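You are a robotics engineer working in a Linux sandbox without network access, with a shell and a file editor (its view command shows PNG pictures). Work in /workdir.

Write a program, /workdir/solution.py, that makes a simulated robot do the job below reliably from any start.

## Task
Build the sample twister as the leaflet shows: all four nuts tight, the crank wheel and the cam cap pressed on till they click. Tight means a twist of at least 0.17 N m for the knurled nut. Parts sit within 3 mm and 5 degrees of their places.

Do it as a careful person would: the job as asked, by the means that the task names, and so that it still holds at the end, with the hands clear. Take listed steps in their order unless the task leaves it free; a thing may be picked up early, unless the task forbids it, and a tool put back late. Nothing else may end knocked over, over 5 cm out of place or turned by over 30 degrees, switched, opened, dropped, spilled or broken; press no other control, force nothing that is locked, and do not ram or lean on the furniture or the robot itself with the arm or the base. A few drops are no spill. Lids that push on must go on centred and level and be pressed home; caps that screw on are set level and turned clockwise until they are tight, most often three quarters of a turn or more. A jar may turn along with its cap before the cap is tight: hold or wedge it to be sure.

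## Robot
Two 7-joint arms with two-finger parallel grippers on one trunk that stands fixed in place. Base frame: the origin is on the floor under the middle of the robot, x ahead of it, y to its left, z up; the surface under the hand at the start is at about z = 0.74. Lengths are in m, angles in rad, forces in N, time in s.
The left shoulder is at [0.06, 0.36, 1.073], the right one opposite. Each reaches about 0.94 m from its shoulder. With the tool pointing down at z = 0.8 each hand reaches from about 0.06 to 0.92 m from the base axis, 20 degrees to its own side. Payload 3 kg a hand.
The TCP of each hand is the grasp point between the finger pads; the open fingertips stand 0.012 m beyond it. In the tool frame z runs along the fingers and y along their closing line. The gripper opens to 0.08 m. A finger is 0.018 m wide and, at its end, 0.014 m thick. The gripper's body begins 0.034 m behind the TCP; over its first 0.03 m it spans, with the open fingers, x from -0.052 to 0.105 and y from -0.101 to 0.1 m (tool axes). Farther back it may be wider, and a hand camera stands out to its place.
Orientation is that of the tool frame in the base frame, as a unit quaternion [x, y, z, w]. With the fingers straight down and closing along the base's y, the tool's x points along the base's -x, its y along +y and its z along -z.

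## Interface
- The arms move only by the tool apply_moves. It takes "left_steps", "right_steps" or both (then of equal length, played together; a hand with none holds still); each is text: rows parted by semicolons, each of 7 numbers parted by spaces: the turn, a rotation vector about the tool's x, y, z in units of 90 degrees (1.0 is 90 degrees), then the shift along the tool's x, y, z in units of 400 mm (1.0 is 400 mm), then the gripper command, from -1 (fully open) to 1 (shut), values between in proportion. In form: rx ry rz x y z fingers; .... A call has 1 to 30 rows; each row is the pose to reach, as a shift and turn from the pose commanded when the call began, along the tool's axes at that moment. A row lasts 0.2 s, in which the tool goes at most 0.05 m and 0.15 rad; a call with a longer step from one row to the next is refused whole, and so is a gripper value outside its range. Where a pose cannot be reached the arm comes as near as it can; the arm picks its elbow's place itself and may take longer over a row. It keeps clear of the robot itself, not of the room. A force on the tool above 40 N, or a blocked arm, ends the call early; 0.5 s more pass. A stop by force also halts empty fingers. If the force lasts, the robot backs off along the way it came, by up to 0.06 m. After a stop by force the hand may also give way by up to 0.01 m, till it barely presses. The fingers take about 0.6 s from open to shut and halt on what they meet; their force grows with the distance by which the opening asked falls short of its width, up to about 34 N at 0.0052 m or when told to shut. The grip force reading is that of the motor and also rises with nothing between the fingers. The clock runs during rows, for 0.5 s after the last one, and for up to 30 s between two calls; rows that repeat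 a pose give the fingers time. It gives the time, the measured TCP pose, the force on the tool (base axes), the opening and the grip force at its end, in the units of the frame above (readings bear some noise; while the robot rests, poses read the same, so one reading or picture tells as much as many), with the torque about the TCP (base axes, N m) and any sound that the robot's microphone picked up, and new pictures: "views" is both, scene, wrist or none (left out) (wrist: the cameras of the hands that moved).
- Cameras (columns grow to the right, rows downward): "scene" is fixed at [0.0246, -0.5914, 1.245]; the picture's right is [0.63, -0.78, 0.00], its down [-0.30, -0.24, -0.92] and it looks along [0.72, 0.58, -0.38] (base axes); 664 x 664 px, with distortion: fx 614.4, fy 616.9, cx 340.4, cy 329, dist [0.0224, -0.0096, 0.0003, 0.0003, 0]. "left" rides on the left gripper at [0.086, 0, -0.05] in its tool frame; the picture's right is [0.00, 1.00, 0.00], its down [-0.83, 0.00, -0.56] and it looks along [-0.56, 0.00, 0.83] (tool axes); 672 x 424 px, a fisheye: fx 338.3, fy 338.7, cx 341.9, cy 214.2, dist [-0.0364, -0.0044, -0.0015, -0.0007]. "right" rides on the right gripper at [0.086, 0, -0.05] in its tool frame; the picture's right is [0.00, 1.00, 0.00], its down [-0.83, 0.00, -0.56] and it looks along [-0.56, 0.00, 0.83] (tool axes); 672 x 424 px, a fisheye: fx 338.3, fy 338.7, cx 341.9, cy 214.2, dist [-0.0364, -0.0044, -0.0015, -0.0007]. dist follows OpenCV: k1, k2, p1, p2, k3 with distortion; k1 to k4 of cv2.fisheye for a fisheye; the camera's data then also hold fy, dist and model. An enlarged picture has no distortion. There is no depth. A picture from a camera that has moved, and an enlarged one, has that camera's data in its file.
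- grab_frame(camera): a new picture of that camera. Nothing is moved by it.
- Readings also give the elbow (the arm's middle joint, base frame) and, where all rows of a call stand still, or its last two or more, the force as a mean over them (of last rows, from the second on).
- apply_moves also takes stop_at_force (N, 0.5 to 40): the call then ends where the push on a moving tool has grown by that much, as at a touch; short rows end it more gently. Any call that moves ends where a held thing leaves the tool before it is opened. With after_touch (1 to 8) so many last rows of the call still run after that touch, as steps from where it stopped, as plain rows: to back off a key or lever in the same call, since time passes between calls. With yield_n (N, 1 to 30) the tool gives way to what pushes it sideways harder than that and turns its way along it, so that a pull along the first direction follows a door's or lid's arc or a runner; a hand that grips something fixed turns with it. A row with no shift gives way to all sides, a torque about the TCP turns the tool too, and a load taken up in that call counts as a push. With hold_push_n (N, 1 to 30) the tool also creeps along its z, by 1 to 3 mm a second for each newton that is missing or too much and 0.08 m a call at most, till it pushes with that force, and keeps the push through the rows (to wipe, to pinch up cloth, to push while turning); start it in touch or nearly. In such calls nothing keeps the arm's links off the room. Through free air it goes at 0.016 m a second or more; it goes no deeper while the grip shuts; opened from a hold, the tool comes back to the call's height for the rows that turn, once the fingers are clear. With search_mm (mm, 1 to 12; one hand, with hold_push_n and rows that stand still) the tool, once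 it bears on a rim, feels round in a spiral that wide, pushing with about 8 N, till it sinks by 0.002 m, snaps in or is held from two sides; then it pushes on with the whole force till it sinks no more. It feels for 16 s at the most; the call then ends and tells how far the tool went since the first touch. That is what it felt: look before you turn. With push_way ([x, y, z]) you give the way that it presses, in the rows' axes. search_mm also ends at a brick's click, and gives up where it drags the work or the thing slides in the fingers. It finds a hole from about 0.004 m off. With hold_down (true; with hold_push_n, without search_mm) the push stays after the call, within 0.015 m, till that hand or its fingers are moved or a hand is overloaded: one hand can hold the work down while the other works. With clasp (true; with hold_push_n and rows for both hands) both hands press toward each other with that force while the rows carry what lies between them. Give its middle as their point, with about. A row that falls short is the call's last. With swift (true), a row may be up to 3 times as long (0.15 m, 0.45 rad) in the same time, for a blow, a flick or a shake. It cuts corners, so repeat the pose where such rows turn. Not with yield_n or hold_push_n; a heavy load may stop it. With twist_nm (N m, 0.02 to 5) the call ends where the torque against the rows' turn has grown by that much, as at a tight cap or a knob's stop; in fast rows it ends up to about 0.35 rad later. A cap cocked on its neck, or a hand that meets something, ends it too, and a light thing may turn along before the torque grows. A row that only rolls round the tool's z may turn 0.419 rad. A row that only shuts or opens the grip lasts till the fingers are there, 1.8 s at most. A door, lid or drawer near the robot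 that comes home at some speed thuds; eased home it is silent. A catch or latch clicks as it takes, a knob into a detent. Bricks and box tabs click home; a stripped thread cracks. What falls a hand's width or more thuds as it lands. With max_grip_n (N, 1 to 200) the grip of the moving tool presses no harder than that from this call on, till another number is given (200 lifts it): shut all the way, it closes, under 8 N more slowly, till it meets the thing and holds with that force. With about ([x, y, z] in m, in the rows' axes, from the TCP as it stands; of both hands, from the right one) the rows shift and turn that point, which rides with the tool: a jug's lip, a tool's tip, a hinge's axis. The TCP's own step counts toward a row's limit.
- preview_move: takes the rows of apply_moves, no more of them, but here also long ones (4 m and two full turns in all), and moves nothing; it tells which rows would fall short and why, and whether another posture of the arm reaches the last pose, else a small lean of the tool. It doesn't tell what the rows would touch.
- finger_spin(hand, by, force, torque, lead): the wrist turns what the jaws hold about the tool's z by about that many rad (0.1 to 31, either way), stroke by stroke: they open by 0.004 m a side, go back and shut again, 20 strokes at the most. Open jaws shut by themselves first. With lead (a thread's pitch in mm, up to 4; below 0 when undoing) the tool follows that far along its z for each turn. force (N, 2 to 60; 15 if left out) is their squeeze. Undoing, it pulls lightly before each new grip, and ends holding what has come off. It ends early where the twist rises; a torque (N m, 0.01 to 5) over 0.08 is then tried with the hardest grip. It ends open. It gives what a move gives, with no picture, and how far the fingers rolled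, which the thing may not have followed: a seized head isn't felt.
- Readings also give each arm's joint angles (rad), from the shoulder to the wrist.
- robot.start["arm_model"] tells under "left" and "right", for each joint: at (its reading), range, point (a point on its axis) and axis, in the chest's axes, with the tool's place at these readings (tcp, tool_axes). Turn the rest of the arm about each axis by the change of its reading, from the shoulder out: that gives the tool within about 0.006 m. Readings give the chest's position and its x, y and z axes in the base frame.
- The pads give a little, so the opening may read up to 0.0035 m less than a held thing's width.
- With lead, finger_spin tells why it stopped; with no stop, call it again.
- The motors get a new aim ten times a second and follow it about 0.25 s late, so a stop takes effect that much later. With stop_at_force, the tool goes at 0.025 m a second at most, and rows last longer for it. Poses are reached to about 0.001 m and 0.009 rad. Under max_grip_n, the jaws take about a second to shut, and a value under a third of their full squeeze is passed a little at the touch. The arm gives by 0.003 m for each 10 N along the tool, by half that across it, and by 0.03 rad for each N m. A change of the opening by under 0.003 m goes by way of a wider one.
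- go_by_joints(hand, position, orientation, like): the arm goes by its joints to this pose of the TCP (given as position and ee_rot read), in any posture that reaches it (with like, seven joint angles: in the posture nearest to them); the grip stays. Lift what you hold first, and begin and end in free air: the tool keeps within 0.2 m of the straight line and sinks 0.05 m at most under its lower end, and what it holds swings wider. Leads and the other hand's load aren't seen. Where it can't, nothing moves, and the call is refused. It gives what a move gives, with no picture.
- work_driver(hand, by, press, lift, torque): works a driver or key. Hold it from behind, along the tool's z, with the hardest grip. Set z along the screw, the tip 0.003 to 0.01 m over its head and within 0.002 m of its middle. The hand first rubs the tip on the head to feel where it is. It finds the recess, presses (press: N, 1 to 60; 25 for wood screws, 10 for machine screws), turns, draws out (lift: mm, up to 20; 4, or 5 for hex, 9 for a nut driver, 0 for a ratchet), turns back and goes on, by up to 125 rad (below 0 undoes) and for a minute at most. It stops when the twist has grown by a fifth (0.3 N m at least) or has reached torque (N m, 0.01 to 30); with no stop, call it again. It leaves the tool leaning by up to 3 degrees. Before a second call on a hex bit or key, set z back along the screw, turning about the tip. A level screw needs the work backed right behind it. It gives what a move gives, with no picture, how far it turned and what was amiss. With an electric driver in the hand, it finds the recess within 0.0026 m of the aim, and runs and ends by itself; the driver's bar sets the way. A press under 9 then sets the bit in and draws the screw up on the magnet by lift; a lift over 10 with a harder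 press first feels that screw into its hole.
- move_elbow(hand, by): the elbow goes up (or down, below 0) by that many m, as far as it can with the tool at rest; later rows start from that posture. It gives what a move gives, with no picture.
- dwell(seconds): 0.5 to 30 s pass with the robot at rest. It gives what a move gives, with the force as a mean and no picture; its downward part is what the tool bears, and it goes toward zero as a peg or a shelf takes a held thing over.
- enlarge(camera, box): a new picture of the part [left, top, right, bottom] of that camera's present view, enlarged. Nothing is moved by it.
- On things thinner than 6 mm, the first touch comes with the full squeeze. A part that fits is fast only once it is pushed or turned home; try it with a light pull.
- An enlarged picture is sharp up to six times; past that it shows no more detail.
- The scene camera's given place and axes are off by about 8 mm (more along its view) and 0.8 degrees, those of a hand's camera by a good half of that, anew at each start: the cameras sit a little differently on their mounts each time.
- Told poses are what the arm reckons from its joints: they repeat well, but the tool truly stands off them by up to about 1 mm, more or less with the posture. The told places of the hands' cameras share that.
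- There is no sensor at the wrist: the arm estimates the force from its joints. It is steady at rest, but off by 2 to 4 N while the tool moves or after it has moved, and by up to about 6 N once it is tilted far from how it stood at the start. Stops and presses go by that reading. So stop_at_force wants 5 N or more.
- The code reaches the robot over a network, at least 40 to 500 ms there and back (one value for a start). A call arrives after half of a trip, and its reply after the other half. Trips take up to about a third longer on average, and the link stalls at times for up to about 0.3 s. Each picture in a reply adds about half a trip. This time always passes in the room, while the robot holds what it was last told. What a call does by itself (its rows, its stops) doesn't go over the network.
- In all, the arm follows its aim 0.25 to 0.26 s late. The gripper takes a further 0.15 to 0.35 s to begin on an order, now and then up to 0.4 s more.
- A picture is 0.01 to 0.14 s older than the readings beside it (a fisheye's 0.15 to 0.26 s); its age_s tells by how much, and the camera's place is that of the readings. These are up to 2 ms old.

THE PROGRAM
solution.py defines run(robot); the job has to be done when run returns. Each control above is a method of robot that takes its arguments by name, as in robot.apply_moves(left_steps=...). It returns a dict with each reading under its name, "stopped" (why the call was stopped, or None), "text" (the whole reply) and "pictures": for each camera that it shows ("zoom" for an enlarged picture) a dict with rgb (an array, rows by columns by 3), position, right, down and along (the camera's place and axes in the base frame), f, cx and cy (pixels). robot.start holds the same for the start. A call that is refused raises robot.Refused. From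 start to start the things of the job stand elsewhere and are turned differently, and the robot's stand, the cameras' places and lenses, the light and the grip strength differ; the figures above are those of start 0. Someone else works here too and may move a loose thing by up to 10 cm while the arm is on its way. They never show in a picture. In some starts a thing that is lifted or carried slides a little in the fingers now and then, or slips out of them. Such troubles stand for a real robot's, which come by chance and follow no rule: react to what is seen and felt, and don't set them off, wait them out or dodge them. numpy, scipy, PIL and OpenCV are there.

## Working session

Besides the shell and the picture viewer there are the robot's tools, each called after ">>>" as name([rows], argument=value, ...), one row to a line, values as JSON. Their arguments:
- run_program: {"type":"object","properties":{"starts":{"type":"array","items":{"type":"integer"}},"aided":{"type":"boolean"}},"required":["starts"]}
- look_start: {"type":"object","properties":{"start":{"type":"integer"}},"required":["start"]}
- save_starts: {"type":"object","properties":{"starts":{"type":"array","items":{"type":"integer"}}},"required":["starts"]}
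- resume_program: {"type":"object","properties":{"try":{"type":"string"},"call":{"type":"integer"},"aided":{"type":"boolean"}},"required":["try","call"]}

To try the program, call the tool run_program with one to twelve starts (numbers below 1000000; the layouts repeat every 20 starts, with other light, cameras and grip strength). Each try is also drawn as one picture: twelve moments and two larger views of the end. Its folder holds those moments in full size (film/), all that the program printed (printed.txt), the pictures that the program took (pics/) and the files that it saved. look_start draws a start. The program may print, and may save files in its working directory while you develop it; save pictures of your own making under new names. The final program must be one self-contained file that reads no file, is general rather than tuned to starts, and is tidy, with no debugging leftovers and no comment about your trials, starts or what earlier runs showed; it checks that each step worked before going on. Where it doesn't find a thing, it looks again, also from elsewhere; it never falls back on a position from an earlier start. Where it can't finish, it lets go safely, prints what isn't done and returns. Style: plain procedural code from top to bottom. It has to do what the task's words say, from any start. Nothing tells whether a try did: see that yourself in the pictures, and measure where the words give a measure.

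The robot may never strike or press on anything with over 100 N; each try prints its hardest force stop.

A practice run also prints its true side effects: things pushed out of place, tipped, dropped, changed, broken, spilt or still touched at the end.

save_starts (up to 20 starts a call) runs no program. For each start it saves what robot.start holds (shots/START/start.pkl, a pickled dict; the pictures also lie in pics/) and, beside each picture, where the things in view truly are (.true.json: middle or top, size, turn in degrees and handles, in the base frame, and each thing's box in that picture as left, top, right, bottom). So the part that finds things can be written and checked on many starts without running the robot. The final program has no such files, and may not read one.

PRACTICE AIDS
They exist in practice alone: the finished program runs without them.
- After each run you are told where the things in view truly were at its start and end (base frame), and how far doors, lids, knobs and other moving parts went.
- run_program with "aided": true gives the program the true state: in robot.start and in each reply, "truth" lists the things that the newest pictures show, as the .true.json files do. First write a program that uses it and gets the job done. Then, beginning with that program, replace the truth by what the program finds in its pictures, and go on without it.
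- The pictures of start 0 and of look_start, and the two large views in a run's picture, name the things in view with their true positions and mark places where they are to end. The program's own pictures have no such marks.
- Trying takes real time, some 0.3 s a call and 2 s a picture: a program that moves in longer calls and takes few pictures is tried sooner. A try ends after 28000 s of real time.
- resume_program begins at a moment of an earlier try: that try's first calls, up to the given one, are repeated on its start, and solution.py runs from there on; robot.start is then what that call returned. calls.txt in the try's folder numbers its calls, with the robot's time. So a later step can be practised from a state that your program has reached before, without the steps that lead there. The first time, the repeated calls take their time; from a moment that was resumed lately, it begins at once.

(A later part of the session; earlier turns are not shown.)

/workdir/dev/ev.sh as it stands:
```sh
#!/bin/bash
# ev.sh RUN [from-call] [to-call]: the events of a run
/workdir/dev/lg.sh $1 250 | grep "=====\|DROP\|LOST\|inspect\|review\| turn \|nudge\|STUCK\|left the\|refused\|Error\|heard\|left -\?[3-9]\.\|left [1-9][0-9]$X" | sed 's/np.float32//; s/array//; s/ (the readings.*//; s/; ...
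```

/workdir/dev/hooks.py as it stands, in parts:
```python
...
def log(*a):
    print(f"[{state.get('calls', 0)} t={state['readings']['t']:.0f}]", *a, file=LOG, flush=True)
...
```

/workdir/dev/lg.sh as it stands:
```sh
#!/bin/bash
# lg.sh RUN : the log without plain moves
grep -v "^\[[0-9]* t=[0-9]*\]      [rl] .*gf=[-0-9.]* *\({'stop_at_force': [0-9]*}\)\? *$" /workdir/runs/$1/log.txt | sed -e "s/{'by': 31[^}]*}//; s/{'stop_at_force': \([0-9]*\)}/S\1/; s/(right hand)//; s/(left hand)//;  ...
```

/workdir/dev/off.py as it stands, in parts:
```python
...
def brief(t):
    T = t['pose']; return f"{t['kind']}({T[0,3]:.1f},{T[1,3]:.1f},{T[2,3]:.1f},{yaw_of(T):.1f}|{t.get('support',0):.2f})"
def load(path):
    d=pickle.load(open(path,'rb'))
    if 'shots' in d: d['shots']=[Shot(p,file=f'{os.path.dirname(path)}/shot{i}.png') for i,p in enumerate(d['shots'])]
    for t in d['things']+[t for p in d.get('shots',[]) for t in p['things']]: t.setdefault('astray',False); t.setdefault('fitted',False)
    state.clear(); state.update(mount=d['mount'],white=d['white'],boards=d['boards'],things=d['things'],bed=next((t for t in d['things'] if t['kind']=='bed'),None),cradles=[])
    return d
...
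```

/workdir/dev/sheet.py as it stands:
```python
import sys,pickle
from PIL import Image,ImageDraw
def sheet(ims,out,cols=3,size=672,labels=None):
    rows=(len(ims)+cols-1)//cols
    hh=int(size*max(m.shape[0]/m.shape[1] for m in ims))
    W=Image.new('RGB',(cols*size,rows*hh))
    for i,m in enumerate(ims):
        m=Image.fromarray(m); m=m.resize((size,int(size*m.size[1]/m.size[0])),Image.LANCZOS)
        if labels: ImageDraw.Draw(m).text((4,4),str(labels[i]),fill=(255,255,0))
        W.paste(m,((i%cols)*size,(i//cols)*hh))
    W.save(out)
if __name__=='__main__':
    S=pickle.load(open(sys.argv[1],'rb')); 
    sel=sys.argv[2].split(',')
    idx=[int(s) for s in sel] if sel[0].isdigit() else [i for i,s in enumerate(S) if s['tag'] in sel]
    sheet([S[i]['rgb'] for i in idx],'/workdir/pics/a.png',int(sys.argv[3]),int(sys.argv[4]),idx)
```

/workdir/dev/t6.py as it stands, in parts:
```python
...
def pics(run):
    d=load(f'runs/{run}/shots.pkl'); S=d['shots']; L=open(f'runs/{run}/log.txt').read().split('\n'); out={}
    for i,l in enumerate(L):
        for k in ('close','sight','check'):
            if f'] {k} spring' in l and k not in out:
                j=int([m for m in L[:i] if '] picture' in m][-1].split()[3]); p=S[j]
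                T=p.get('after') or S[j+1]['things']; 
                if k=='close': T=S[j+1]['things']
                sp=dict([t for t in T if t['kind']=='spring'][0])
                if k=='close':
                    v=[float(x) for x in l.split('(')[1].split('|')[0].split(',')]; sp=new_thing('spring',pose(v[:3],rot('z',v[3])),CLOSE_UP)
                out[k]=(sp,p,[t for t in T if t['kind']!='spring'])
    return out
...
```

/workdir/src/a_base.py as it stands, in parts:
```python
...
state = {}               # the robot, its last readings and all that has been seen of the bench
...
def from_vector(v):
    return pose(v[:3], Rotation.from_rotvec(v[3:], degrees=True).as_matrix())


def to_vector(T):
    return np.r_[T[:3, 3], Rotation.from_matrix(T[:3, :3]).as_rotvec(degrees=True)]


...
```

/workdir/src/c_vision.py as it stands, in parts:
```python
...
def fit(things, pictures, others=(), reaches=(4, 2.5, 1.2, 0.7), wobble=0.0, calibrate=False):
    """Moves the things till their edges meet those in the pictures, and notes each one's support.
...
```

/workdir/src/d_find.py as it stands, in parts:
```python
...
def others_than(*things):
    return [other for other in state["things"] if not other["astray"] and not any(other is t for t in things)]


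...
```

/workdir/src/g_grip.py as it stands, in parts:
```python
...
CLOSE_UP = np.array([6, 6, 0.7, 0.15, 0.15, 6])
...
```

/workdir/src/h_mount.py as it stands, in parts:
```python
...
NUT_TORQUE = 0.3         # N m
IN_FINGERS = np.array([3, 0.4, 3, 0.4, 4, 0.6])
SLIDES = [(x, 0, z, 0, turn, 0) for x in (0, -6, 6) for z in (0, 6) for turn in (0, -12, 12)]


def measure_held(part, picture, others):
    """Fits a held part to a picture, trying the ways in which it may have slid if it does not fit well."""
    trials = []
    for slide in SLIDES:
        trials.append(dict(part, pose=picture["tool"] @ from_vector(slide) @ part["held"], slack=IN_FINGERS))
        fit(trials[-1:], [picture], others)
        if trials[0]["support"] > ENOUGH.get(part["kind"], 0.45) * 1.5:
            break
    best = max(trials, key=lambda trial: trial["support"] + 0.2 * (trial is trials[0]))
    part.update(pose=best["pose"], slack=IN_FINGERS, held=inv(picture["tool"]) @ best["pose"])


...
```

```bash
cd /workdir; free -g; nproc
```

```text
               total        used        free      shared  buff/cache   available
Mem:               3           0           3           0           0           3
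Swap:              0           0           0
2
```

```bash
cd /workdir; cat dev/v.py dev/off.py; python3 dev/v.py 021_start18 263 264 262
```

```text
exec(open('/workdir/dev/off.py').read())
# v.py run idx idx ... : draws the things as they stood after each picture's fit
d=load(f'runs/{sys.argv[1]}/shots.pkl'); S=d['shots']; ims=[]
raw='raw' in sys.argv
for i in [int(a) for a in sys.argv[2:] if a!='raw']:
    p=S[i]; i%=len(S); state['mount'][p['hand']]=p['mount'] if i>12 or len(S)<12 else d['mount'][p['hand']]
    ims.append(p['rgb'] if raw else draw(p,p.get('after') or (S[i+1]['things'] if i+1<len(S) else d['things'])))
show(ims,min(3,len(ims)),672)
import glob,pickle,sys,time
exec(compile(''.join(open(f).read() for f in sorted(glob.glob('/workdir/src/[a-y]_*.py'))),'lib','exec'))
sys.path.insert(0,'/workdir/dev')
from sheet import sheet
np.set_printoptions(precision=2, suppress=True, linewidth=200)
NAME={'twister bed':'bed','bearing block':'block','bearing cover':'cover','twister shaft':'shaft','tailstock slide':'slide','tailstock spring':'spring','brass jaw':'jaw','cam lever':'lever','knurled nut':'nut','red crank wheel':'wheel','black cam cap':'cap'}
import os
class Shot(dict):
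    def __missing__(self,k):
        if k!='rgb': raise KeyError(k)
        self['rgb']=cv2.imread(self['file'])[...,::-1].copy(); return self['rgb']
def log(*a): print(*a)
def brief(t):
    T = t['pose']; return f"{t['kind']}({T[0,3]:.1f},{T[1,3]:.1f},{T[2,3]:.1f},{yaw_of(T):.1f}|{t.get('support',0):.2f})"
def load(path):
    d=pickle.load(open(path,'rb'))
    if 'shots' in d: d['shots']=[Shot(p,file=f'{os.path.dirname(path)}/shot{i}.png') for i,p in enumerate(d['shots'])]
    for t in d['things']+[t for p in d.get('shots',[]) for t in p['things']]: t.setdefault('astray',False); t.setdefault('fitted',False)
    state.clear(); state.update(mount=d['mount'],white=d['white'],boards=d['boards'],things=d['things'],bed=next((t for t in d['things'] if t['kind']=='bed'),None),cradles=[])
    return d
def true_thing(t):
    k=NAME[t['name']]; c=np.array(t['centre'])*1000; yaw=t['yaw']+{'shaft':-90,'spring':90,'wheel':90}.get(k,0)
    z=740 if k=='bed' else 749+AXIS_HEIGHT.get(k,0)
    off={'shaft':(7,0,0),'wheel':(-21.75,0,0),'lever':(0,25.7,0)}.get(k,(0,0,0))
    return new_thing(k,pose((c[0],c[1],z),rot('z',yaw))@pose(off))
def draw(p,things,others=()):
    im=p['rgb'].copy()
    for t in things:
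        P,_=visible_edges(t,p,list(things)+list(others),1.5)
        if len(P)<5: continue
        m=match_edges(t,p,list(things)+list(others),1.2)
        hit=((abs(m['found'])<max(0.55,1.2/m['scale']))&(m['strength']>0)).any(1)
        for u,g in zip(pixels_of(p,carry_points(t['pose'],P)),hit): cv2.circle(im,tuple(int(v*16) for v in u),20,(0,255,0) if g else (255,0,0),-1,cv2.LINE_AA,4)
    return im
def show(ims,cols=3,size=600,labels=None): sheet(ims,'/workdir/pics/a.png',cols,size,labels)
def load004():
    import json
    S=pickle.load(open('/workdir/runs/004_start0/shots.pkl','rb')); st=json.load(open('/workdir/dev/dims.json'))
    d=load('/workdir/runs/007_start0/cal.pkl'); last=None; vid=-1
    for h in HANDS: state['mount'][h]=from_vector(np.array(st['cam'][h][:6]))
    for p in S:
        p['first']= last is None or np.abs(last-p['tcp']).max()>1e-3
        vid+=p['first']; last=p['tcp']; T=p['tcp'].copy(); T[:3,3]*=1000; v=st['view'][str(vid)]
        p.update(told=pose(v[:3])@pose(np.array(p['position'])*1000,Rotation.from_matrix(np.c_[p['right'],p['down'],p['along']]).as_matrix())@from_vector(np.r_[0,0,0,np.array(v[3:])*0.1]),tool=T,opening=80,shift=np.zeros(3),cache={})
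    TH={k:new_thing(k,pose(np.array(o['p'][:3])+(0,0,AXIS_HEIGHT.get(k,0)),rot('z',o['p'][3]))) for k,o in st['obj'].items()}
    return S,TH
def refit(kind,build,d,groups,fixed=(),reaches=(1.5,1,0.7,0.5,0.5),wobble=0.3):
    """groups: list of (thing, pictures, others); fits the dict d of dimensions with the poses"""
    keys=[k for k in d if k not in fixed]
    for reach in reaches:
        SHAPES[kind]=build(d); rows=[];F=[];Wt=[]
        pics=[(gi,p) for gi,g in enumerate(groups) for p in g[1]]; n=len(keys)+6*len(groups)+3*len(pics)
        for j,(gi,p) in enumerate(pics):
            th,_,oth=groups[gi]; m=match_edges(th,p,oth,reach)
            if not m: continue
            eye=carry_points(inv(th['pose']),camera_pose(p)[:3,3]); sp=1.5 if reach<2 else 2.5
            P,_=outline(SHAPES[kind],eye,sp); V,_=visible_edges(th,p,oth,sp)
            idx=np.array([np.argmin(abs(P-v).sum(1)) for v in V]); R=np.zeros((len(V),n))
            for i,k in enumerate(keys):
                for e in (1e-4,-1e-4):
                    P2,_=outline(build({**d,k:d[k]+e}),eye,sp)
                    if len(P2)==len(P): R[:,i]=((P2-P)[idx]*m['by_thing'][:,:3]).sum(1)/e; break
            R[:,len(keys)+6*gi:][:,:6]=m['by_thing']; R[:,len(keys)+6*len(groups)+3*j:][:,:3]=m['by_shift']
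            rows.append(R);F.append(m['found']);Wt.append(m['strength'])
        J=np.vstack(rows);F=np.vstack(F);Wt=np.vstack(Wt)
        K=np.concatenate([np.ones(len(keys))]+[1/(g[0]['slack']*0.3+1e-4)**2 for g in groups]+[np.full(3*len(pics),1/wobble**2)])
        mv=np.r_[np.zeros(len(keys)+6*len(groups)),np.concatenate([p['shift'] for _,p in pics])]; c=np.zeros(n)
        for sh in (1,.7,.5,.4,.3,.3):
            near=1/(1+((F-(J@c)[:,None])/(sh*max(reach,0.7)))**2)**2; w=4*near*near*Wt/((near*Wt).sum(1,keepdims=True)+1e-9)
            c=np.linalg.solve((J.T*w.sum(1))@J+np.diag(K),J.T@(w*F).sum(1)-K*mv)
        for i,k in enumerate(keys): d[k]+=c[i]
        for gi,g in enumerate(groups): g[0]['pose']=g[0]['pose']@from_vector(c[len(keys)+6*gi:][:6])
        for j,(_,p) in enumerate(pics): p['shift']=p['shift']+c[len(keys)+6*len(groups)+3*j:][:3]
    SHAPES[kind]=build(d)
    print(kind,{k:round(float(v),2) for k,v in d.items()},[round(edge_support([m for m in [match_edges(groups[gi][0],p,groups[gi][2],1.2)] if m]),2) for gi,p in pics])
def shots(run):
    d=pickle.load(open(f'/workdir/runs/{run}/shots.pkl','rb')); S=d['shots']
    for i,p in enumerate(S): p['next']=p.get('after') or (S[i+1]['things'] if i+1<len(S) else d['things'])
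    return S
def near(p,kind,place):
    return dict(min([t for t in p['next'] if t['kind']==kind],key=lambda t:norm(t['pose'][:3,3]-place)))
```

View /workdir/pics/a.png

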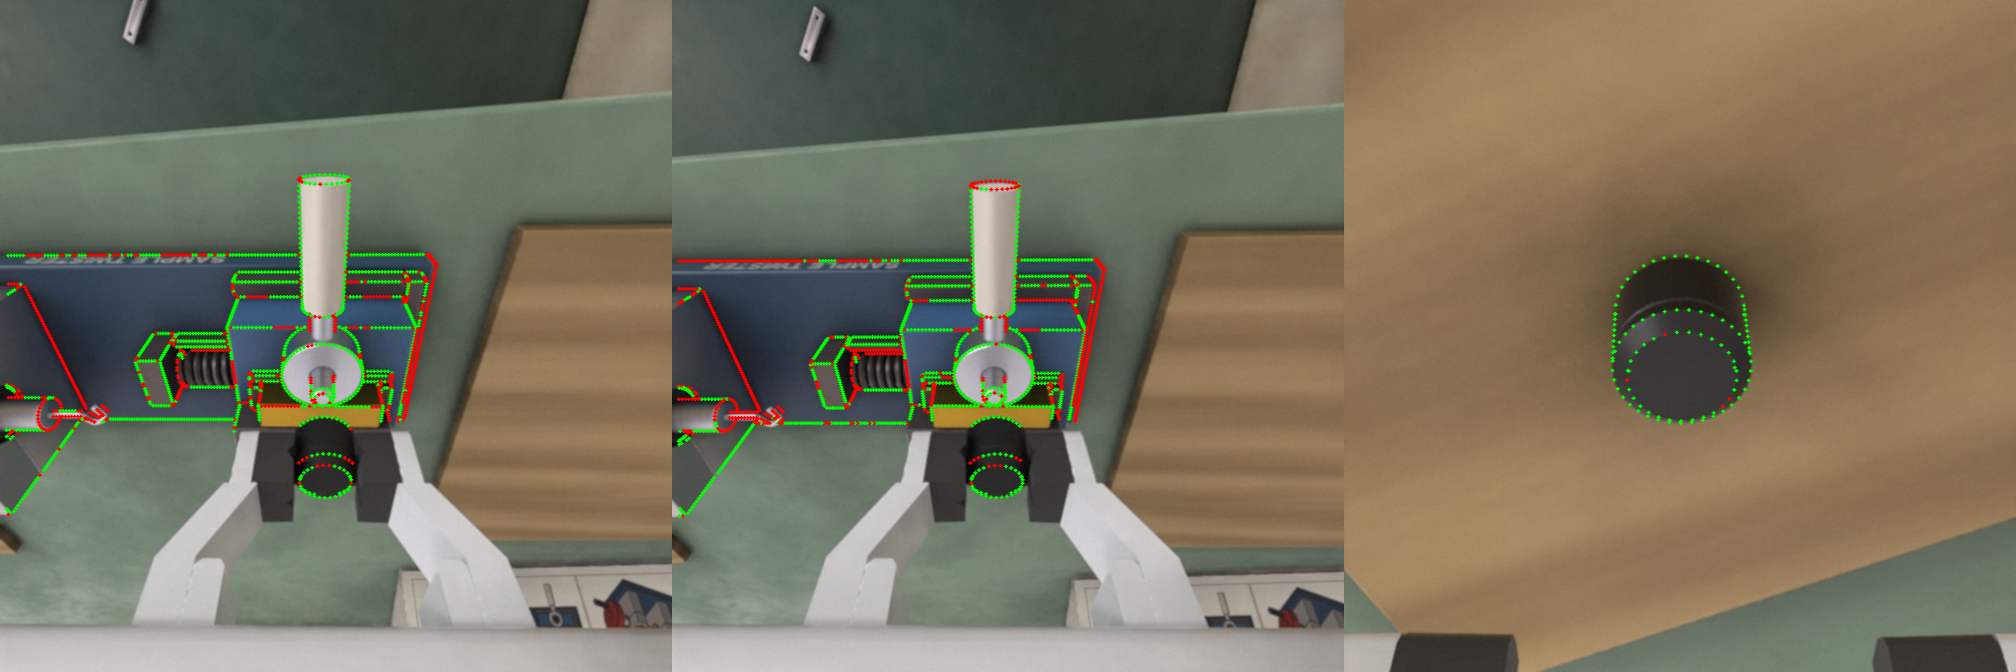

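```bash
cd /workdir; cat dev/slid.py; for r in 019 020 021; do python3 dev/slid.py $r; done 2>&1 | cut -c1-200 | head -60; grep -h "sight cap\|sight lever" runs/02[01]*/log.txt | sed 's/.*sight \([a-z]*\)([^|]*|\([0-9.]*\)).*slid/\1 \2/' | cut -c1-110 | sort | head -70
```

```text
import sys,re,glob
for f in sorted(glob.glob(f'/workdir/runs/{sys.argv[1]}_*/log.txt')):
    for l in open(f):
        if '] sight ' in l:
            v=[float(x) for x in re.search(r'slid \[([^\]]*)\]',l)[1].split()]; s=float(re.search(r'\|([0-9.]+)\)',l)[1])
            if max(map(abs,v[:3]))>2 or max(map(abs,v[3:]))>3.6 or s<0.55: print(f.split('/')[3],l[:150].rstrip())
        if '] check ' in l:
            v=[float(x) for x in re.search(r'\[([^\]]*)\]$',l.strip())[1].split()]; s=float(re.search(r'\|([0-9.]+)\)',l)[1])
            if max(map(abs,v[:3]))>1.5 or max(map(abs,v[3:]))>2.5 or s<0.55: print(f.split('/')[3],l[:150].rstrip())
        if "] left " in l and float(l.split('left ')[1].split()[0])>1.5: print(f.split('/')[3],l[:150].rstrip())
019_start12 [738 t=1207] sight spring(711.9,54.5,825.0,-104.5|0.45) bed(645.7,30.0,741.1,-93.4|0.86) slid [ -6.23  -0.22   4.05   0.   -10.48  -0.  ] base [ 0.19
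019_start12 [740 t=1210] sight spring(711.9,62.2,829.5,-94.3|0.48) bed(645.8,30.0,741.5,-93.3|0.84) slid [ 0.09 -0.16 -0.1  -0.01 -0.4   0.08] base [-0.04  0.16
019_start12 [750 t=1228] left 4.1 off aim [-2.35  0.04 -4.57 -0.53  0.03 -0.33]
019_start12 [753 t=1232] sight spring(713.2,61.0,832.4,-94.1|0.28) bed(645.8,30.0,741.3,-93.4|0.80) slid [-0.56  0.08 -2.49  0.   -0.46  0.01] base [ 0.07 -0.   -
019_start12 [763 t=1251] check spring(647.8,68.9,767.2,-93.4|0.00) bed(645.2,29.8,741.5,-93.4|0.71) [-3.31 -0.01  0.48 -0.06 -0.19  0.03]
020_start1 [275 t=1146] sight spring(718.1,77.6,831.8,87.2|0.49) bed(651.1,42.3,740.7,-92.4|0.80) slid [ 1.63  0.2  -1.51  0.   -1.36  0.09] base [ 0.16  0.5   0
020_start1 [284 t=1166] check spring(653.3,76.5,766.8,87.5|0.27) bed(650.2,41.7,741.3,-92.5|0.69) [-0.92 -1.59 -0.26  0.15 -0.13 -0.02]
020_start1 [301 t=1194] check jaw(647.0,133.1,793.9,87.1|0.46) slide(643.1,133.6,756.6,-92.9|0.86) [-0.15  0.31  1.21 -0.27 -0.46  0.03]
020_start11 [151 t=268] sight cover(639.9,-66.2,860.1,86.7|0.90) bed(645.3,57.8,741.4,-92.7|0.73) slid [ 0.02  0.46  3.37  0.09 -0.11  0.43] base [ 0.51  0.37  0.
020_start11 [260 t=1032] check wheel(637.5,-98.2,800.2,-92.9|0.74) bed(645.6,54.9,740.4,-93.0|0.74) [-1.8  -0.01  0.48 -0.83 -0.68  0.09]
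020_start11 [287 t=1074] sight spring(710.7,91.4,829.4,87.3|0.39) bed(644.8,58.3,741.1,-92.6|0.76) slid [ 0.75 -0.1  -0.45  0.   -1.38 -0.03] base [-0.16  0.66  0
020_start11 [296 t=1091] check spring(646.5,95.1,766.7,87.5|0.39) bed(644.0,57.7,741.0,-92.6|0.82) [ 1.74 -0.92 -0.11  0.1  -0.42  0.19]
020_start12 [243 t=844] left 2.3 off aim [ 0.04 -0.12 -2.3  -0.05  0.02 -0.39]
020_start12 [296 t=1072] sight spring(713.4,71.3,825.6,86.8|0.37) bed(645.9,38.5,741.2,-93.1|0.84) slid [ 0.4  -0.15 -0.03  0.   -2.13 -0.08] base [ 0.91 -0.42  1
020_start12 [305 t=1089] check spring(648.3,74.2,767.3,87.9|0.40) bed(645.4,37.8,741.5,-92.9|0.84) [ 0.73 -1.15 -0.03  0.23 -0.09  0.82]
020_start12 [348 t=1151] sight cap(623.7,130.8,837.6,11.6|0.71) slide(638.9,131.0,756.7,-93.5|0.73) slid [-2.07 -0.15  0.26 -0.01 -1.33  0.  ] base [-0.18 -0.13
020_start3 [275 t=1175] check wheel(609.7,-112.8,800.4,-104.1|0.71) bed(647.1,37.6,740.4,-104.1|0.69) [ 0.15  0.29  0.13 -4.86 -0.46  0.  ]
020_start3 [302 t=1224] sight spring(718.7,60.0,830.8,76.0|0.38) bed(647.5,39.7,740.8,-103.5|0.79) slid [ 0.58  0.06 -1.39  0.   -1.74  0.07] base [0.16 0.77 0.1
020_start3 [311 t=1243] check spring(656.0,74.6,766.7,76.7|0.39) bed(646.6,39.7,741.2,-103.6|0.75) [ 0.33 -0.96 -0.29  0.11  0.03  0.24]
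020_start3 [329 t=1272] check jaw(661.7,130.9,793.4,76.1|0.48) slide(657.9,131.8,756.5,-104.2|0.77) [ 0.01  0.3   0.9  -1.19  0.02  0.29]
020_start3 [361 t=1324] left 10.4 off aim [  0.62  -0.69 -10.38   0.25   0.13   0.07]
020_start4 [68 t=169] left 2.4 off aim [-0.19 -0.35 -2.42  0.24 -0.27  0.13]
020_start4 [286 t=1181] sight spring(714.1,87.3,829.1,87.7|0.38) bed(645.4,52.5,741.0,-92.1|0.81) slid [ 0.87 -0.1  -1.31  0.   -2.03 -0.01] base [ 0.64  0.15  0
020_start4 [295 t=1201] check spring(646.8,87.8,766.8,87.2|0.39) bed(644.6,52.3,741.3,-92.1|0.77) [-0.31 -0.88 -0.32  0.17  0.3  -0.69]
020_start4 [338 t=1276] sight cap(621.3,143.5,836.4,11.7|0.77) slide(637.1,143.0,756.5,-92.9|0.73) slid [-2.26 -0.73  1.12 -0.15 -0.78 -0.  ] base [ 0.8  -0.27
020_start5 [313 t=1104] sight spring(711.7,62.9,828.5,87.8|0.33) bed(645.5,30.1,740.8,-91.9|0.79) slid [-0.44 -0.05 -0.09  0.    0.83 -0.03] base [ 0.1   0.17 -0
020_start5 [322 t=1121] check spring(646.7,66.0,767.7,88.1|0.39) bed(644.9,29.4,741.5,-92.0|0.76) [ 0.81 -0.56  0.46  0.15  0.82  0.09]
020_start5 [371 t=1188] left 2.4 off aim [-0.61 -0.4  -2.36 -0.36  0.29 -0.05]
020_start6 [266 t=1081] check wheel(597.4,-114.2,799.9,-106.9|0.71) bed(641.7,32.2,740.0,-106.6|0.67) [-2.15 -0.5   0.78 -1.97 -0.6  -0.31]
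020_start6 [295 t=1127] sight spring(714.9,51.8,829.2,73.7|0.38) bed(641.8,35.2,741.3,-106.3|0.75) slid [ 0.93  0.06 -2.03  0.   -1.68  0.05] base [0.21 0.06 1.1
020_start6 [304 t=1146] check spring(651.9,69.8,766.8,74.5|0.40) bed(640.6,35.0,741.5,-106.3|0.80) [ 0.77 -1.13 -0.51  0.12 -0.35  0.79]
021_start13 [111 t=249] left 2.0 off aim [ 0.04 -0.22 -1.98 -0.09 -0.06 -0.13]
021_start13 [490 t=949] check wheel(640.1,-127.0,800.2,-91.7|0.73) bed(644.7,25.1,740.0,-91.8|0.61) [-2.82  0.3   0.44 -2.06 -0.63  0.16]
021_start13 [582 t=1123] sight spring(708.5,61.5,828.9,86.5|0.34) bed(645.2,27.6,740.9,-91.4|0.78) slid [-0.21  0.09 -0.59 -0.    0.43  0.02] base [ 0.3   0.58 -0
021_start13 [591 t=1142] check spring(647.0,66.3,767.4,90.9|0.15) bed(645.2,27.1,741.3,-91.4|0.77) [ 3.4   0.56 -0.83  0.1  -0.52 -0.29]
021_start13 [593 t=1146] check spring(648.0,62.9,767.2,89.9|0.19) bed(645.2,27.2,741.1,-91.4|0.73) [-0.2   1.56 -1.46  0.18 -0.12 -0.03]
021_start13 [595 t=1151] check spring(648.0,63.5,767.5,89.6|0.00) bed(645.0,27.4,740.6,-91.5|0.79) [ 0.31  1.28 -2.15  0.1  -0.13 -0.06]
021_start13 [662 t=1286] left 3.2 off aim [ 0.27  0.58 -3.22 -0.1  -0.11 -0.35]
021_start13 [674 t=1302] check jaw(640.6,118.5,809.2,41.2|0.43) slide(636.6,118.5,756.5,-92.7|0.77) [ 0.04  0.18 -0.96 -0.22  0.31 -0.32]
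021_start15 [568 t=999] left 1.7 off aim [-0.5  -0.18 -1.73  0.12  0.14  0.3 ]
021_start15 [647 t=1138] left 10.7 off aim [10.67 -0.31 -0.47  0.08  0.13 -0.13]
021_start15 [710 t=1236] sight spring(728.2,84.2,830.0,90.3|0.46) bed(662.1,47.4,740.6,-89.6|0.85) slid [ 0.96 -0.11 -1.11 -0.   -0.9  -0.  ] base [-0.06 -0.19  0
021_start15 [719 t=1252] check spring(662.5,81.4,767.0,90.0|0.28) bed(661.6,46.4,741.6,-89.4|0.79) [-0.69 -1.4  -0.55  0.15  0.46 -0.56]
021_start15 [792 t=1360] left 1.8 off aim [-0.75  0.34 -1.81  0.21 -0.11  0.21]
021_start16 [549 t=1043] check wheel(636.2,-98.1,799.5,-98.0|0.71) bed(658.0,52.8,739.8,-98.4|0.62) [-2.6   0.82  0.26 -0.25 -0.54  0.54]
021_start16 [568 t=1074] check slide(660.1,148.5,756.8,-98.1|0.87) bed(657.9,55.6,739.4,-98.4|0.82) [-0.42 -0.26  1.57 -0.1   0.12  0.33]
021_start16 [711 t=1294] sight spring(725.3,79.9,829.8,-98.6|0.49) bed(657.6,55.4,741.1,-98.1|0.81) slid [-1.62 -0.17 -2.36  0.    0.44 -0.12] base [ 0.55  0.28
021_start16 [720 t=1313] check spring(663.1,89.0,767.2,-98.5|0.23) bed(656.7,54.9,742.0,-98.1|0.73) [ 1.13  1.62 -0.57 -0.1  -0.26 -0.47]
021_start17 [508 t=877] sight slide(654.9,115.9,798.2,-98.1|0.90) bed(656.0,45.3,741.2,-97.5|0.78) slid [-0.26  0.1   4.44 -0.44  0.46 -0.07] base [-1.99  0.2   0
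021_start18 [653 t=1274] sight spring(714.1,80.6,830.1,86.5|0.49) bed(647.1,48.2,740.3,-93.3|0.77) slid [ 0.19 -0.27 -0.18  0.   -0.96 -0.04] base [ 0.42  0.93 -0
021_start18 [662 t=1292] check spring(650.0,84.0,766.4,86.9|0.39) bed(646.4,48.1,740.9,-93.3|0.80) [ 0.32 -1.66 -0.37  0.24 -0.33  0.22]
021_start18 [792 t=1510] sight cap(623.3,142.3,837.4,-93.8|0.78) slide(640.0,141.2,757.3,-93.7|0.66) slid [-2.26 -0.05  2.07 -0.02 -1.92 -0.  ] base [-0.17 -0.11
021_start18 [798 t=1518] left 9.4 off aim [ 0.02 -0.73 -9.44  0.03 -0.42  0.11]
021_start18 [807 t=1529] left 8.7 off aim [-0.18 -0.35 -8.73  0.06 -0.09 -0.12]
021_start18 [816 t=1539] left 8.5 off aim [-0.33 -0.17 -8.55  0.3  -0.18 -0.24]
021_start18 [825 t=1550] left 8.2 off aim [ 0.03 -0.48 -8.24  0.16 -0.31  0.32]
021_start18 [834 t=1561] left 8.4 off aim [-0.47  0.03 -8.39  0.04  0.22  0.05]
021_start18 [843 t=1571] left 8.4 off aim [-0.01 -0.04 -8.44 -0.01  0.05  0.32]
cap 0.68 [ 1.18  0.62 -0.73  0.15  0.63 -0.  ] base [-0.41 -0.55  0.12 -0.   -0.07  0.46]
cap 0.71 [-2.07 -0.15  0.26 -0.01 -1.33  0.  ] base [-0.18 -0.13  0.09  0.01 -0.06  0.11]
cap 0.72 [-1.25  0.29  0.83  0.04 -0.91  0.  ] base [ 0.06 -0.26 -0.03 -0.02 -0.03 -0.14]
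cap 0.73 [-1.1   0.18  0.53  0.04 -0.44  0.  ] base [-0.02 -0.04  0.12  0.03 -0.09  0.23]
cap 0.73 [-1.23 -0.2   1.37 -0.03 -1.27 -0.  ] base [ 0.05 -0.01 -0.01 -0.02 -0.07  0.22]
cap 0.73 [-1.92 -0.62  0.69 -0.12 -0.97 -0.  ] base [ 0.26 -0.18  0.14  0.03 -0.03 -0.4 ]
cap 0.75 [-1.43 -0.9   0.62 -0.18 -1.46 -0.  ] base [ 0.13 -0.1   0.23 -0.02 -0.08 -0.3 ]
cap 0.77 [ 0.02 -0.05 -0.21 -0.    0.01 -0.  ] base [ 0.34  0.66 -0.01  0.06 -0.02  0.19]
cap 0.77 [-1.96 -0.56  0.93 -0.11 -0.69 -0.  ] base [ 0.16 -0.57  0.15 -0.02 -0.04  0.32]
cap 0.77 [-2.26 -0.73  1.12 -0.15 -0.78 -0.  ] base [ 0.8  -0.27  0.04 -0.01 -0.06  0.44]
cap 0.78 [ 0.06 -0.17  0.2  -0.04  0.05 -0.  ] base [-0.16 -0.63 -0.26  0.   -0.   -0.19]
cap 0.78 [-2.26 -0.05  2.07 -0.02 -1.92 -0.  ] base [-0.17 -0.11 -0.03  0.03 -0.01  0.01]
cap 0.80 [ 0.12 -0.02  0.06 -0.01 -0.14 -0.  ] base [ 0.01 -0.14  0.16  0.01 -0.    0.1 ]
cap 0.80 [-0.12 -0.02  0.17 -0.01  0.   -0.  ] base [ 0.1   0.2   0.12  0.03  0.02 -0.12]
cap 0.80 [-0.62  0.09  0.21  0.   -0.22  0.  ] base [ 0.07  0.18 -0.04  0.02 -0.06 -0.13]
cap 0.82 [ 0.27 -0.66 -0.82 -0.15 -0.02 -0.  ] base [-0.   -0.72  0.01 -0.02 -0.03  0.12]
cap 0.83 [-0.57  0.25  0.13  0.01  0.32  0.  ] base [-0.22 -0.07  0.38  0.01  0.01 -0.12]
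lever 0.86 [ 0.61  0.13  0.1  -0.01 -0.08  0.53] base [ 0.25 -0.46  0.09  0.   -0.02 -0.32]
lever 0.86 [-0.1  -0.69 -0.54 -0.04 -0.19 -0.08] base [ 1.14 -0.5  -0.31  0.01 -0.02 -0.37]
lever 0.86 [-0.87  0.08 -1.19 -0.   -0.82  0.08] base [ 0.15 -0.43  0.28  0.02  0.   -0.44]
lever 0.87 [-0.32 -0.17  0.03 -0.06 -0.15 -0.26] base [-0.08 -1.14  1.22  0.02  0.    0.45]
lever 0.88 [ 0.46 -0.46  0.26 -0.07 -0.29  0.02] base [ 0.36  0.04 -0.15  0.01 -0.01 -0.33]
lever 0.88 [-0.07 -0.66 -0.02 -0.03 -0.76  0.14] base [ 0.52 -0.29 -0.04  0.01 -0.01 -0.41]
lever 0.88 [-0.15 -0.9  -1.01 -0.06 -0.49  0.24] base [ 0.71  0.32  0.59 -0.01 -0.04 -0.58]
lever 0.89 [ 0.21 -0.58 -0.09 -0.04 -0.41  0.15] base [-0.1   0.03  0.15 -0.03 -0.02 -0.62]
lever 0.89 [ 0.67 -0.52 -0.54 -0.07 -0.69 -0.04] base [ 0.25 -0.43  0.37  0.03 -0.01 -0.05]
lever 0.90 [ 0.25  0.35 -0.34 -0.01 -0.39 -0.2 ] base [ 0.11 -0.26 -0.15 -0.02 -0.02 -1.13]
lever 0.90 [ 0.3  -0.73 -0.62 -0.01 -0.59  0.5 ] base [ 1.03  0.05 -0.1   0.03 -0.02 -0.58]
```

```bash
cd /workdir; cat > dev/slid2.py <<'E'
import sys,re,glob,numpy as np,collections
np.set_printoptions(precision=2,suppress=True,linewidth=200)
D=collections.defaultdict(list); L=collections.defaultdict(list)
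for pre in sys.argv[1:]:
  for f in sorted(glob.glob(f'/workdir/runs/{pre}_*/log.txt')):
    first=False
    for l in open(f):
        if '] close ' in l: first=True
        if '] sight ' in l:
            k=re.search(r'sight (\w+)',l)[1]
            if first: D[k].append([float(x) for x in re.search(r'slid \[([^\]]*)\]',l)[1].split()]); first=False
        if '] left ' in l: L[k].append(float(l.split('left ')[1].split()[0]))
for k,v in D.items():
    v=np.array(v); print(f'{k:7}',len(v),np.median(v,0),1.48*np.median(abs(v-np.median(v,0)),0),'stuck',sum(x>2.5 for x in L[k]),'of',len(L[k]))
E
python3 dev/slid2.py 018 019 020 021
```

```text
block   41 [-0.03  0.18 -0.09  0.19 -0.03  0.12] [0.49 0.25 0.55 0.18 0.25 0.18] stuck 1 of 41
shaft   19 [ 0.38  0.22 -0.4   0.    0.11  0.04] [0.58 0.12 0.28 0.01 0.19 0.12] stuck 0 of 19
cover   34 [-0.08  0.15 -0.07  0.02  0.03  0.11] [0.3  0.33 0.46 0.1  0.2  0.14] stuck 0 of 34
nut     59 [ 0.31  0.17 -0.61  0.03 -0.34  0.  ] [0.59 0.27 0.58 0.06 0.33 0.  ] stuck 0 of 58
wheel   13 [ 0.    0.23 -0.26 -0.08  0.24  0.17] [0.56 0.31 0.47 0.12 0.18 0.38] stuck 1 of 14
slide   16 [-0.18 -0.62  0.15 -0.26 -0.58  0.08] [0.26 0.59 0.41 0.16 0.2  0.25] stuck 0 of 16
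spring  14 [ 0.49 -0.1  -0.85  0.   -1.16 -0.01] [0.81 0.14 0.89 0.   0.95 0.04] stuck 1 of 15
jaw     13 [ 0.56  0.   -0.59  0.01 -2.96 -0.02] [0.43 0.03 0.52 0.19 0.24 0.28] stuck 1 of 14
lever   13 [ 0.21 -0.46 -0.34 -0.04 -0.44  0.08] [0.41 0.37 0.41 0.03 0.22 0.24] stuck 0 of 13
cap     13 [-1.25 -0.2   0.82 -0.03 -0.91  0.  ] [1.05 0.56 0.44 0.1  0.62 0.  ] stuck 7 of 19
```

```bash
cd /workdir; python3 - <<'E'
p='src/h_mount.py'; s=open(p).read()
s=s.replace('''IN_FINGERS = np.array([3, 0.4, 3, 0.4, 4, 0.6])
''','''IN_FINGERS = np.array([3, 0.4, 3, 0.4, 4, 0.6])
IN_GROOVES = np.array([0.1, 0.4, 3, 0.4, 0.5, 0.6])      # the pads' grooves centre the cap
''')
s=s.replace('''    trials = []
    for slide in SLIDES:
        trials.append(dict(part, pose=picture["tool"] @ from_vector(slide) @ part["held"], slack=IN_FINGERS))
''','''    trials, part["slack"] = [], IN_GROOVES if part["kind"] == "cap" else IN_FINGERS
    for slide in SLIDES:
        trials.append(dict(part, pose=picture["tool"] @ from_vector(slide) @ part["held"]))
''')
s=s.replace('''    part.update(pose=best["pose"], slack=IN_FINGERS, held=''','''    part.update(pose=best["pose"], held=''')
open(p,'w').write(s)
E
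cat > dev/t9.py <<'E'
exec(open('/workdir/dev/off.py').read())
import re
for f in sorted(glob.glob('runs/02[01]_*/log.txt')):
    L=open(f).read().split('\n'); first=False
    for i,l in enumerate(L):
        if '] close ' in l: first=True
        if '] picture ' in l: n=int(l.split()[3])
        if '] sight cap' in l and first:
            first=False
            d=load(f.replace('log.txt','shots.pkl')); p=d['shots'][n]; p['shift']=np.zeros(3)
            things=[dict(t) for t in p['things']]; state['things']=things; part=next(t for t in things if t['kind']=='cap'); base=next(t for t in things if t['kind']=='slide')
            held=part['held']
            measure_held(part,p,others_than(part)); trial=dict(base,slack=CLOSE_UP); fit([part,trial],[p],others_than(part,base))
            print(f[5:16],brief(part),to_vector(inv(p['tool'])@part['pose']@inv(held)),brief(trial))
E
python3 dev/t9.py
```

```text
020_start1/ cap(625.2,133.7,839.4,11.8|0.75) [ 0.02 -0.34  0.56 -0.06 -0.08 -0.  ] slide(643.0,133.3,756.3,-93.0|0.68)
020_start11 cap(618.1,152.0,837.9,11.3|0.72) [ 0.02  0.24  0.18  0.05 -0.05  0.  ] slide(637.0,150.4,756.5,-93.7|0.77)
020_start12 cap(621.3,130.9,838.7,11.6|0.67) [ 0.02 -0.24 -0.83 -0.04 -0.05  0.  ] slide(638.9,131.1,756.8,-93.6|0.74)
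020_start3/ cap(640.0,136.1,838.9,0.7|0.73) [-0.02  0.24 -0.09  0.05  0.07  0.  ] slide(657.3,131.6,756.6,-104.2|0.72)
020_start4/ cap(618.9,143.8,837.6,11.7|0.67) [-0.01 -0.58 -0.14 -0.14  0.04  0.  ] slide(637.1,143.0,756.5,-92.9|0.72)
020_start5/ cap(618.6,123.5,838.7,11.7|0.72) [-0.01  0.6  -0.1   0.15  0.02  0.  ] slide(636.6,122.3,756.9,-92.8|0.80)
020_start6/ cap(637.9,132.4,840.5,-2.2|0.75) [-0.02 -0.63 -0.49 -0.14  0.06  0.  ] slide(655.8,126.6,757.4,-107.5|0.74)
021_start13 cap(619.0,118.4,840.3,12.1|0.73) [-0.03 -0.6  -0.27 -0.15  0.09 -0.  ] slide(635.8,118.5,756.8,-92.8|0.72)
021_start15 cap(632.3,138.6,840.4,-15.7|0.82) [ 0.   -0.67 -0.64 -0.16 -0.01 -0.  ] slide(650.3,138.1,756.8,-90.5|0.79)
021_start16 cap(640.2,149.4,839.4,20.7|0.67) [-0.   -0.59 -0.25 -0.13  0.01 -0.  ] slide(658.8,146.7,757.3,-99.2|0.74)
021_start18 cap(620.5,142.4,838.8,-93.8|0.60) [-0.01 -0.15  0.56 -0.05  0.03 -0.  ] slide(640.0,141.2,757.3,-93.7|0.66)
```

```bash
cd /workdir; W=220 dev/ev.sh 021_start17 520 900 | head -30; grep -n "picture" runs/021_start17/log.txt | tail -8;  cat dev/t5.py | head -50
```

```text
[527] DROP spring [725 72 880 ]
[528] l [725 72 879] yaw=-91 w=26 gf=0.1 {'heard': 'thud'} 
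[529] LOST spring
[542] inspect spring [722 73 754] ('spring(725,73,750,-90|0.56)', 0.24, ([-0.03, -0.33, 0.94]))
[542] STUCK a spring lies where it cannot be taken
613:[519 t=890] picture 113 left
618:[522 t=896] picture 114 left
632:[532 t=911] picture 115 left
634:[534 t=915] picture 116 left
636:[536 t=918] picture 117 left
638:[538 t=920] picture 118 left
640:[540 t=924] picture 119 left
642:[542 t=928] picture 120 left
exec(open('/workdir/dev/off.py').read())
d=load('runs/018_start8/shots.pkl'); S=d['shots']
state['things']=[dict(t) for t in S[17]['things']]; state['bed']=[t for t in state['things'] if t['kind']=='bed'][0]; print(brief(state['bed']))
state['cradles']=[surface_points(t)[::4] for t in state['things'] if t['kind'] in AXIS_HEIGHT]
def tool(h): return rest_pose(h)
def can_follow(h,g): return True
rng=np.random.default_rng(1)
for kind in sys.argv[1:] or GRIPS:
    h='right' if kind in PARTS['right'] else 'left'
    part=[t for t in state['things'] if t['kind']==kind][0]; home=part['pose']
    ups={'nut':[-Z,Y,(0,.72,.69)],'cap':[-Z,Y],'block':[-Z,X,Y],'cover':[-Z,X],'shaft':[(0.3,0,1)],'wheel':[X,(-.866,0,-.5)],'slide':[X,Y,-Y,(0,.4,-.9)],'spring':[X],'jaw':[Y,X],'lever':[(0,.3,1)]}[kind]
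    for up in ups:
      for rep in range(2):
        R=Rotation.align_vectors([Z],[np.array(up,float)])[0].as_matrix()
        part['pose']=pose((815,-30 if h=='right' else 120,740),rot('z',rng.uniform(0,360)))@resting(pose(turn=R),kind)
        t0=time.time(); out=[]
        for i in range(5):
            if choose_grip(h,part,part['pose']): out.append('OK'); break
            try: hand,grip,th,T,rest=plan_turn(h,part,0)
            except TypeError: out.append('STUCK'); break
            P=part['pose']@grip; lean=lambda T: round(np.degrees(np.arccos(min(1,-T[2,2])))*np.sign(-T[2,0]))
            out.append(f"{hand[0]} w{th:.0f} {lean(P)}@{hand_yaw(P):.0f}->{lean(T)}@{hand_yaw(T):.0f} res{pose_error('block',T@inv(grip),rest)[1]:.0f} ({T[0,3]:.0f},{T[1,3]:.0f})"); part['pose']=rest
        print(kind,up,' | '.join(out),f'{time.time()-t0:.1f}s')
    part['pose']=home
```

```bash
cd /workdir; python3 dev/v.py 021_start17 118 119 120; grep -n "TRUTH" runs/021_start17/log.txt | tail -3 | cut -c1-200
```

```text
600:[509 t=879] TRUTH slide(655, 118, 833) y-98 t1
612:[518 t=890] TRUTH slide(657, 138, 788) y-98 t0
631:[531 t=911] TRUTH spring(725, 74, 750) y179 t90
```

View /workdir/pics/a.png

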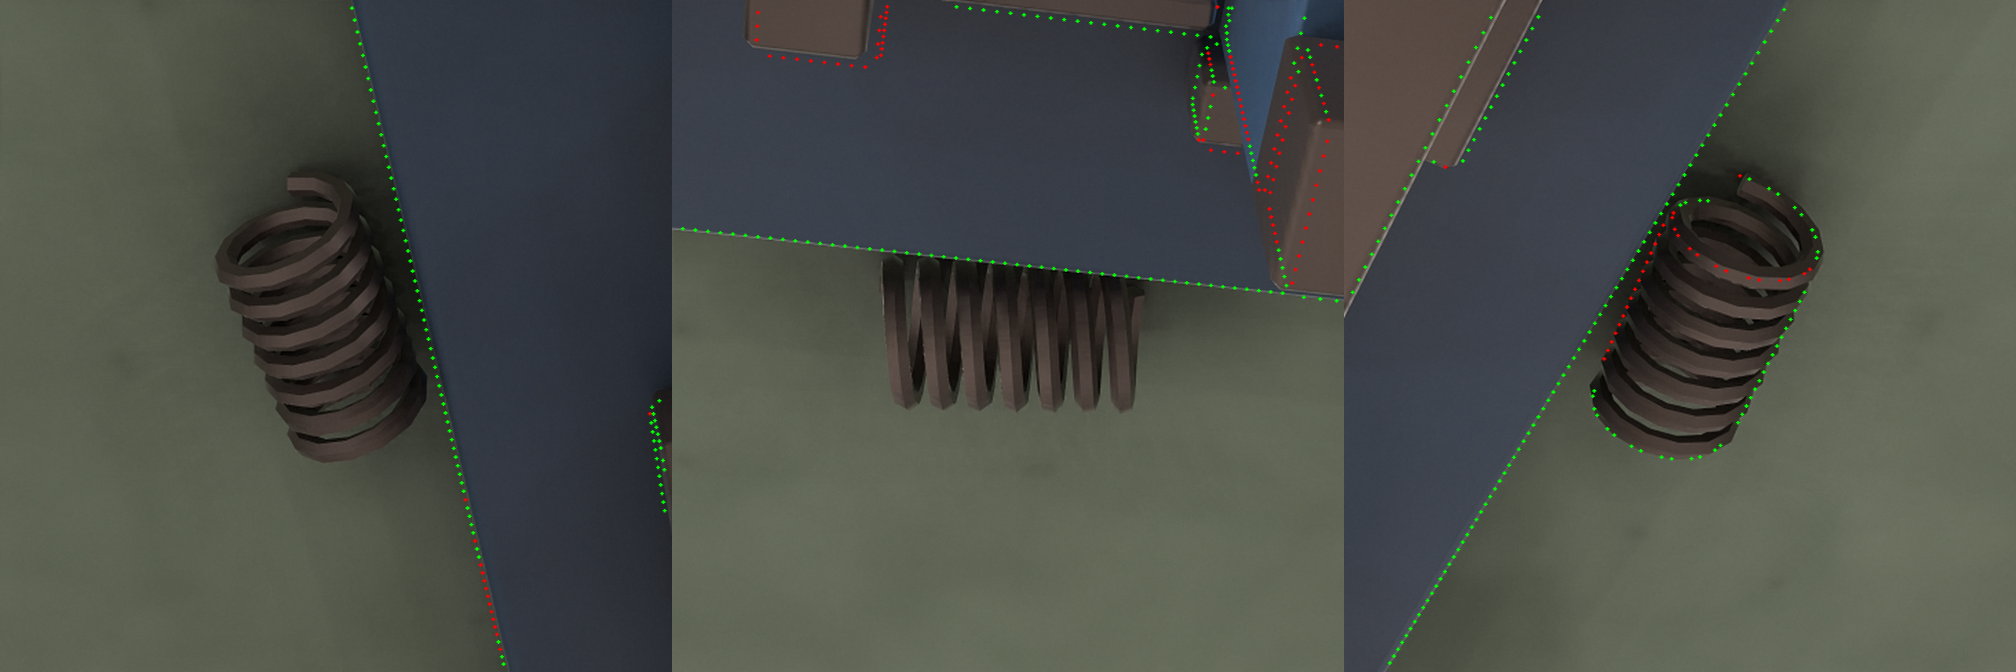

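```bash
cd /workdir; grep -l "nudge" runs/021*/log.txt; grep -n "nudge" runs/021*/log.txt | cut -c1-170; for s in 13 14 15 16 17; do grep -H "preview" runs/021_start$s/log.txt | grep -v "every row" | cut -c1-330 | sed -n '1p;2p;$p'; done
```

```text
runs/021_start17/log.txt
runs/021_start17/log.txt:122:[109 t=224] nudge right [ 663.23 -203.04  751.07] [63.64 63.64  0.  ] 90 0
runs/021_start17/log.txt:290:[242 t=477] nudge right [ 887.86 -204.67  764.53] [-90.   0.   0.] -30 30
runs/021_start17/log.txt:505:[429 t=736] nudge right [831.11 -90.62 755.9 ] [ 21.21 -21.21  -0.  ] -30 30
runs/021_start17/log.txt:532:[453 t=780] nudge right [ 846.56 -151.63  755.81] [21.21 21.21  0.  ] -30 30
runs/021_start15/log.txt:[238 t=422] preview left 4 [ 709. -209.  814.] [ 0.58 -0.33 -0.74] -30 left hand would fall short: row 3, 4 (row 3: the arm would meet the other arm; short by 0.242 m and 0.646 rad; no clear posture reaches the last pose from here)
runs/021_start15/log.txt:[238 t=422] preview left 4 [ 709. -209.  814.] [ 0.58 -0.33 -0.74] -30 left hand would fall short: row 3, 4 (row 3: the arm would meet the other arm; short by 0.242 m and 0.646 rad; no clear posture reaches the last pose from here)
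runs/021_start17/log.txt:[128 t=261] preview right 8 [ 649. -450.  818.] [ 0.95 -0.   -0.31] 180 right hand would fall short: row 7, 8 (row 7: joint 2, 5 at its end (1 is at the shoulder); short by 0.007 m and 0.052 rad; another posture of the arm reaches the last pose)
runs/021_start17/log.txt:[281 t=562] preview right 8 [ 627. -450.  759.] [ 0.67 -0.   -0.74] 180 right hand would fall short: row 8 (row 8: joint 6, 7 at its end (1 is at the shoulder); short by 0.063 m and 0.017 rad; another posture of the arm reaches the last pose)
runs/021_start17/log.txt:[475 t=810] preview right 5 [ 896. -110.  766.] [ 0.5   0.   -0.87] 0 right hand would fall short: row 2 (row 2: the arm is stretched; short by 0.028 m and 0.454 rad; another posture of the arm reaches the last pose)
```

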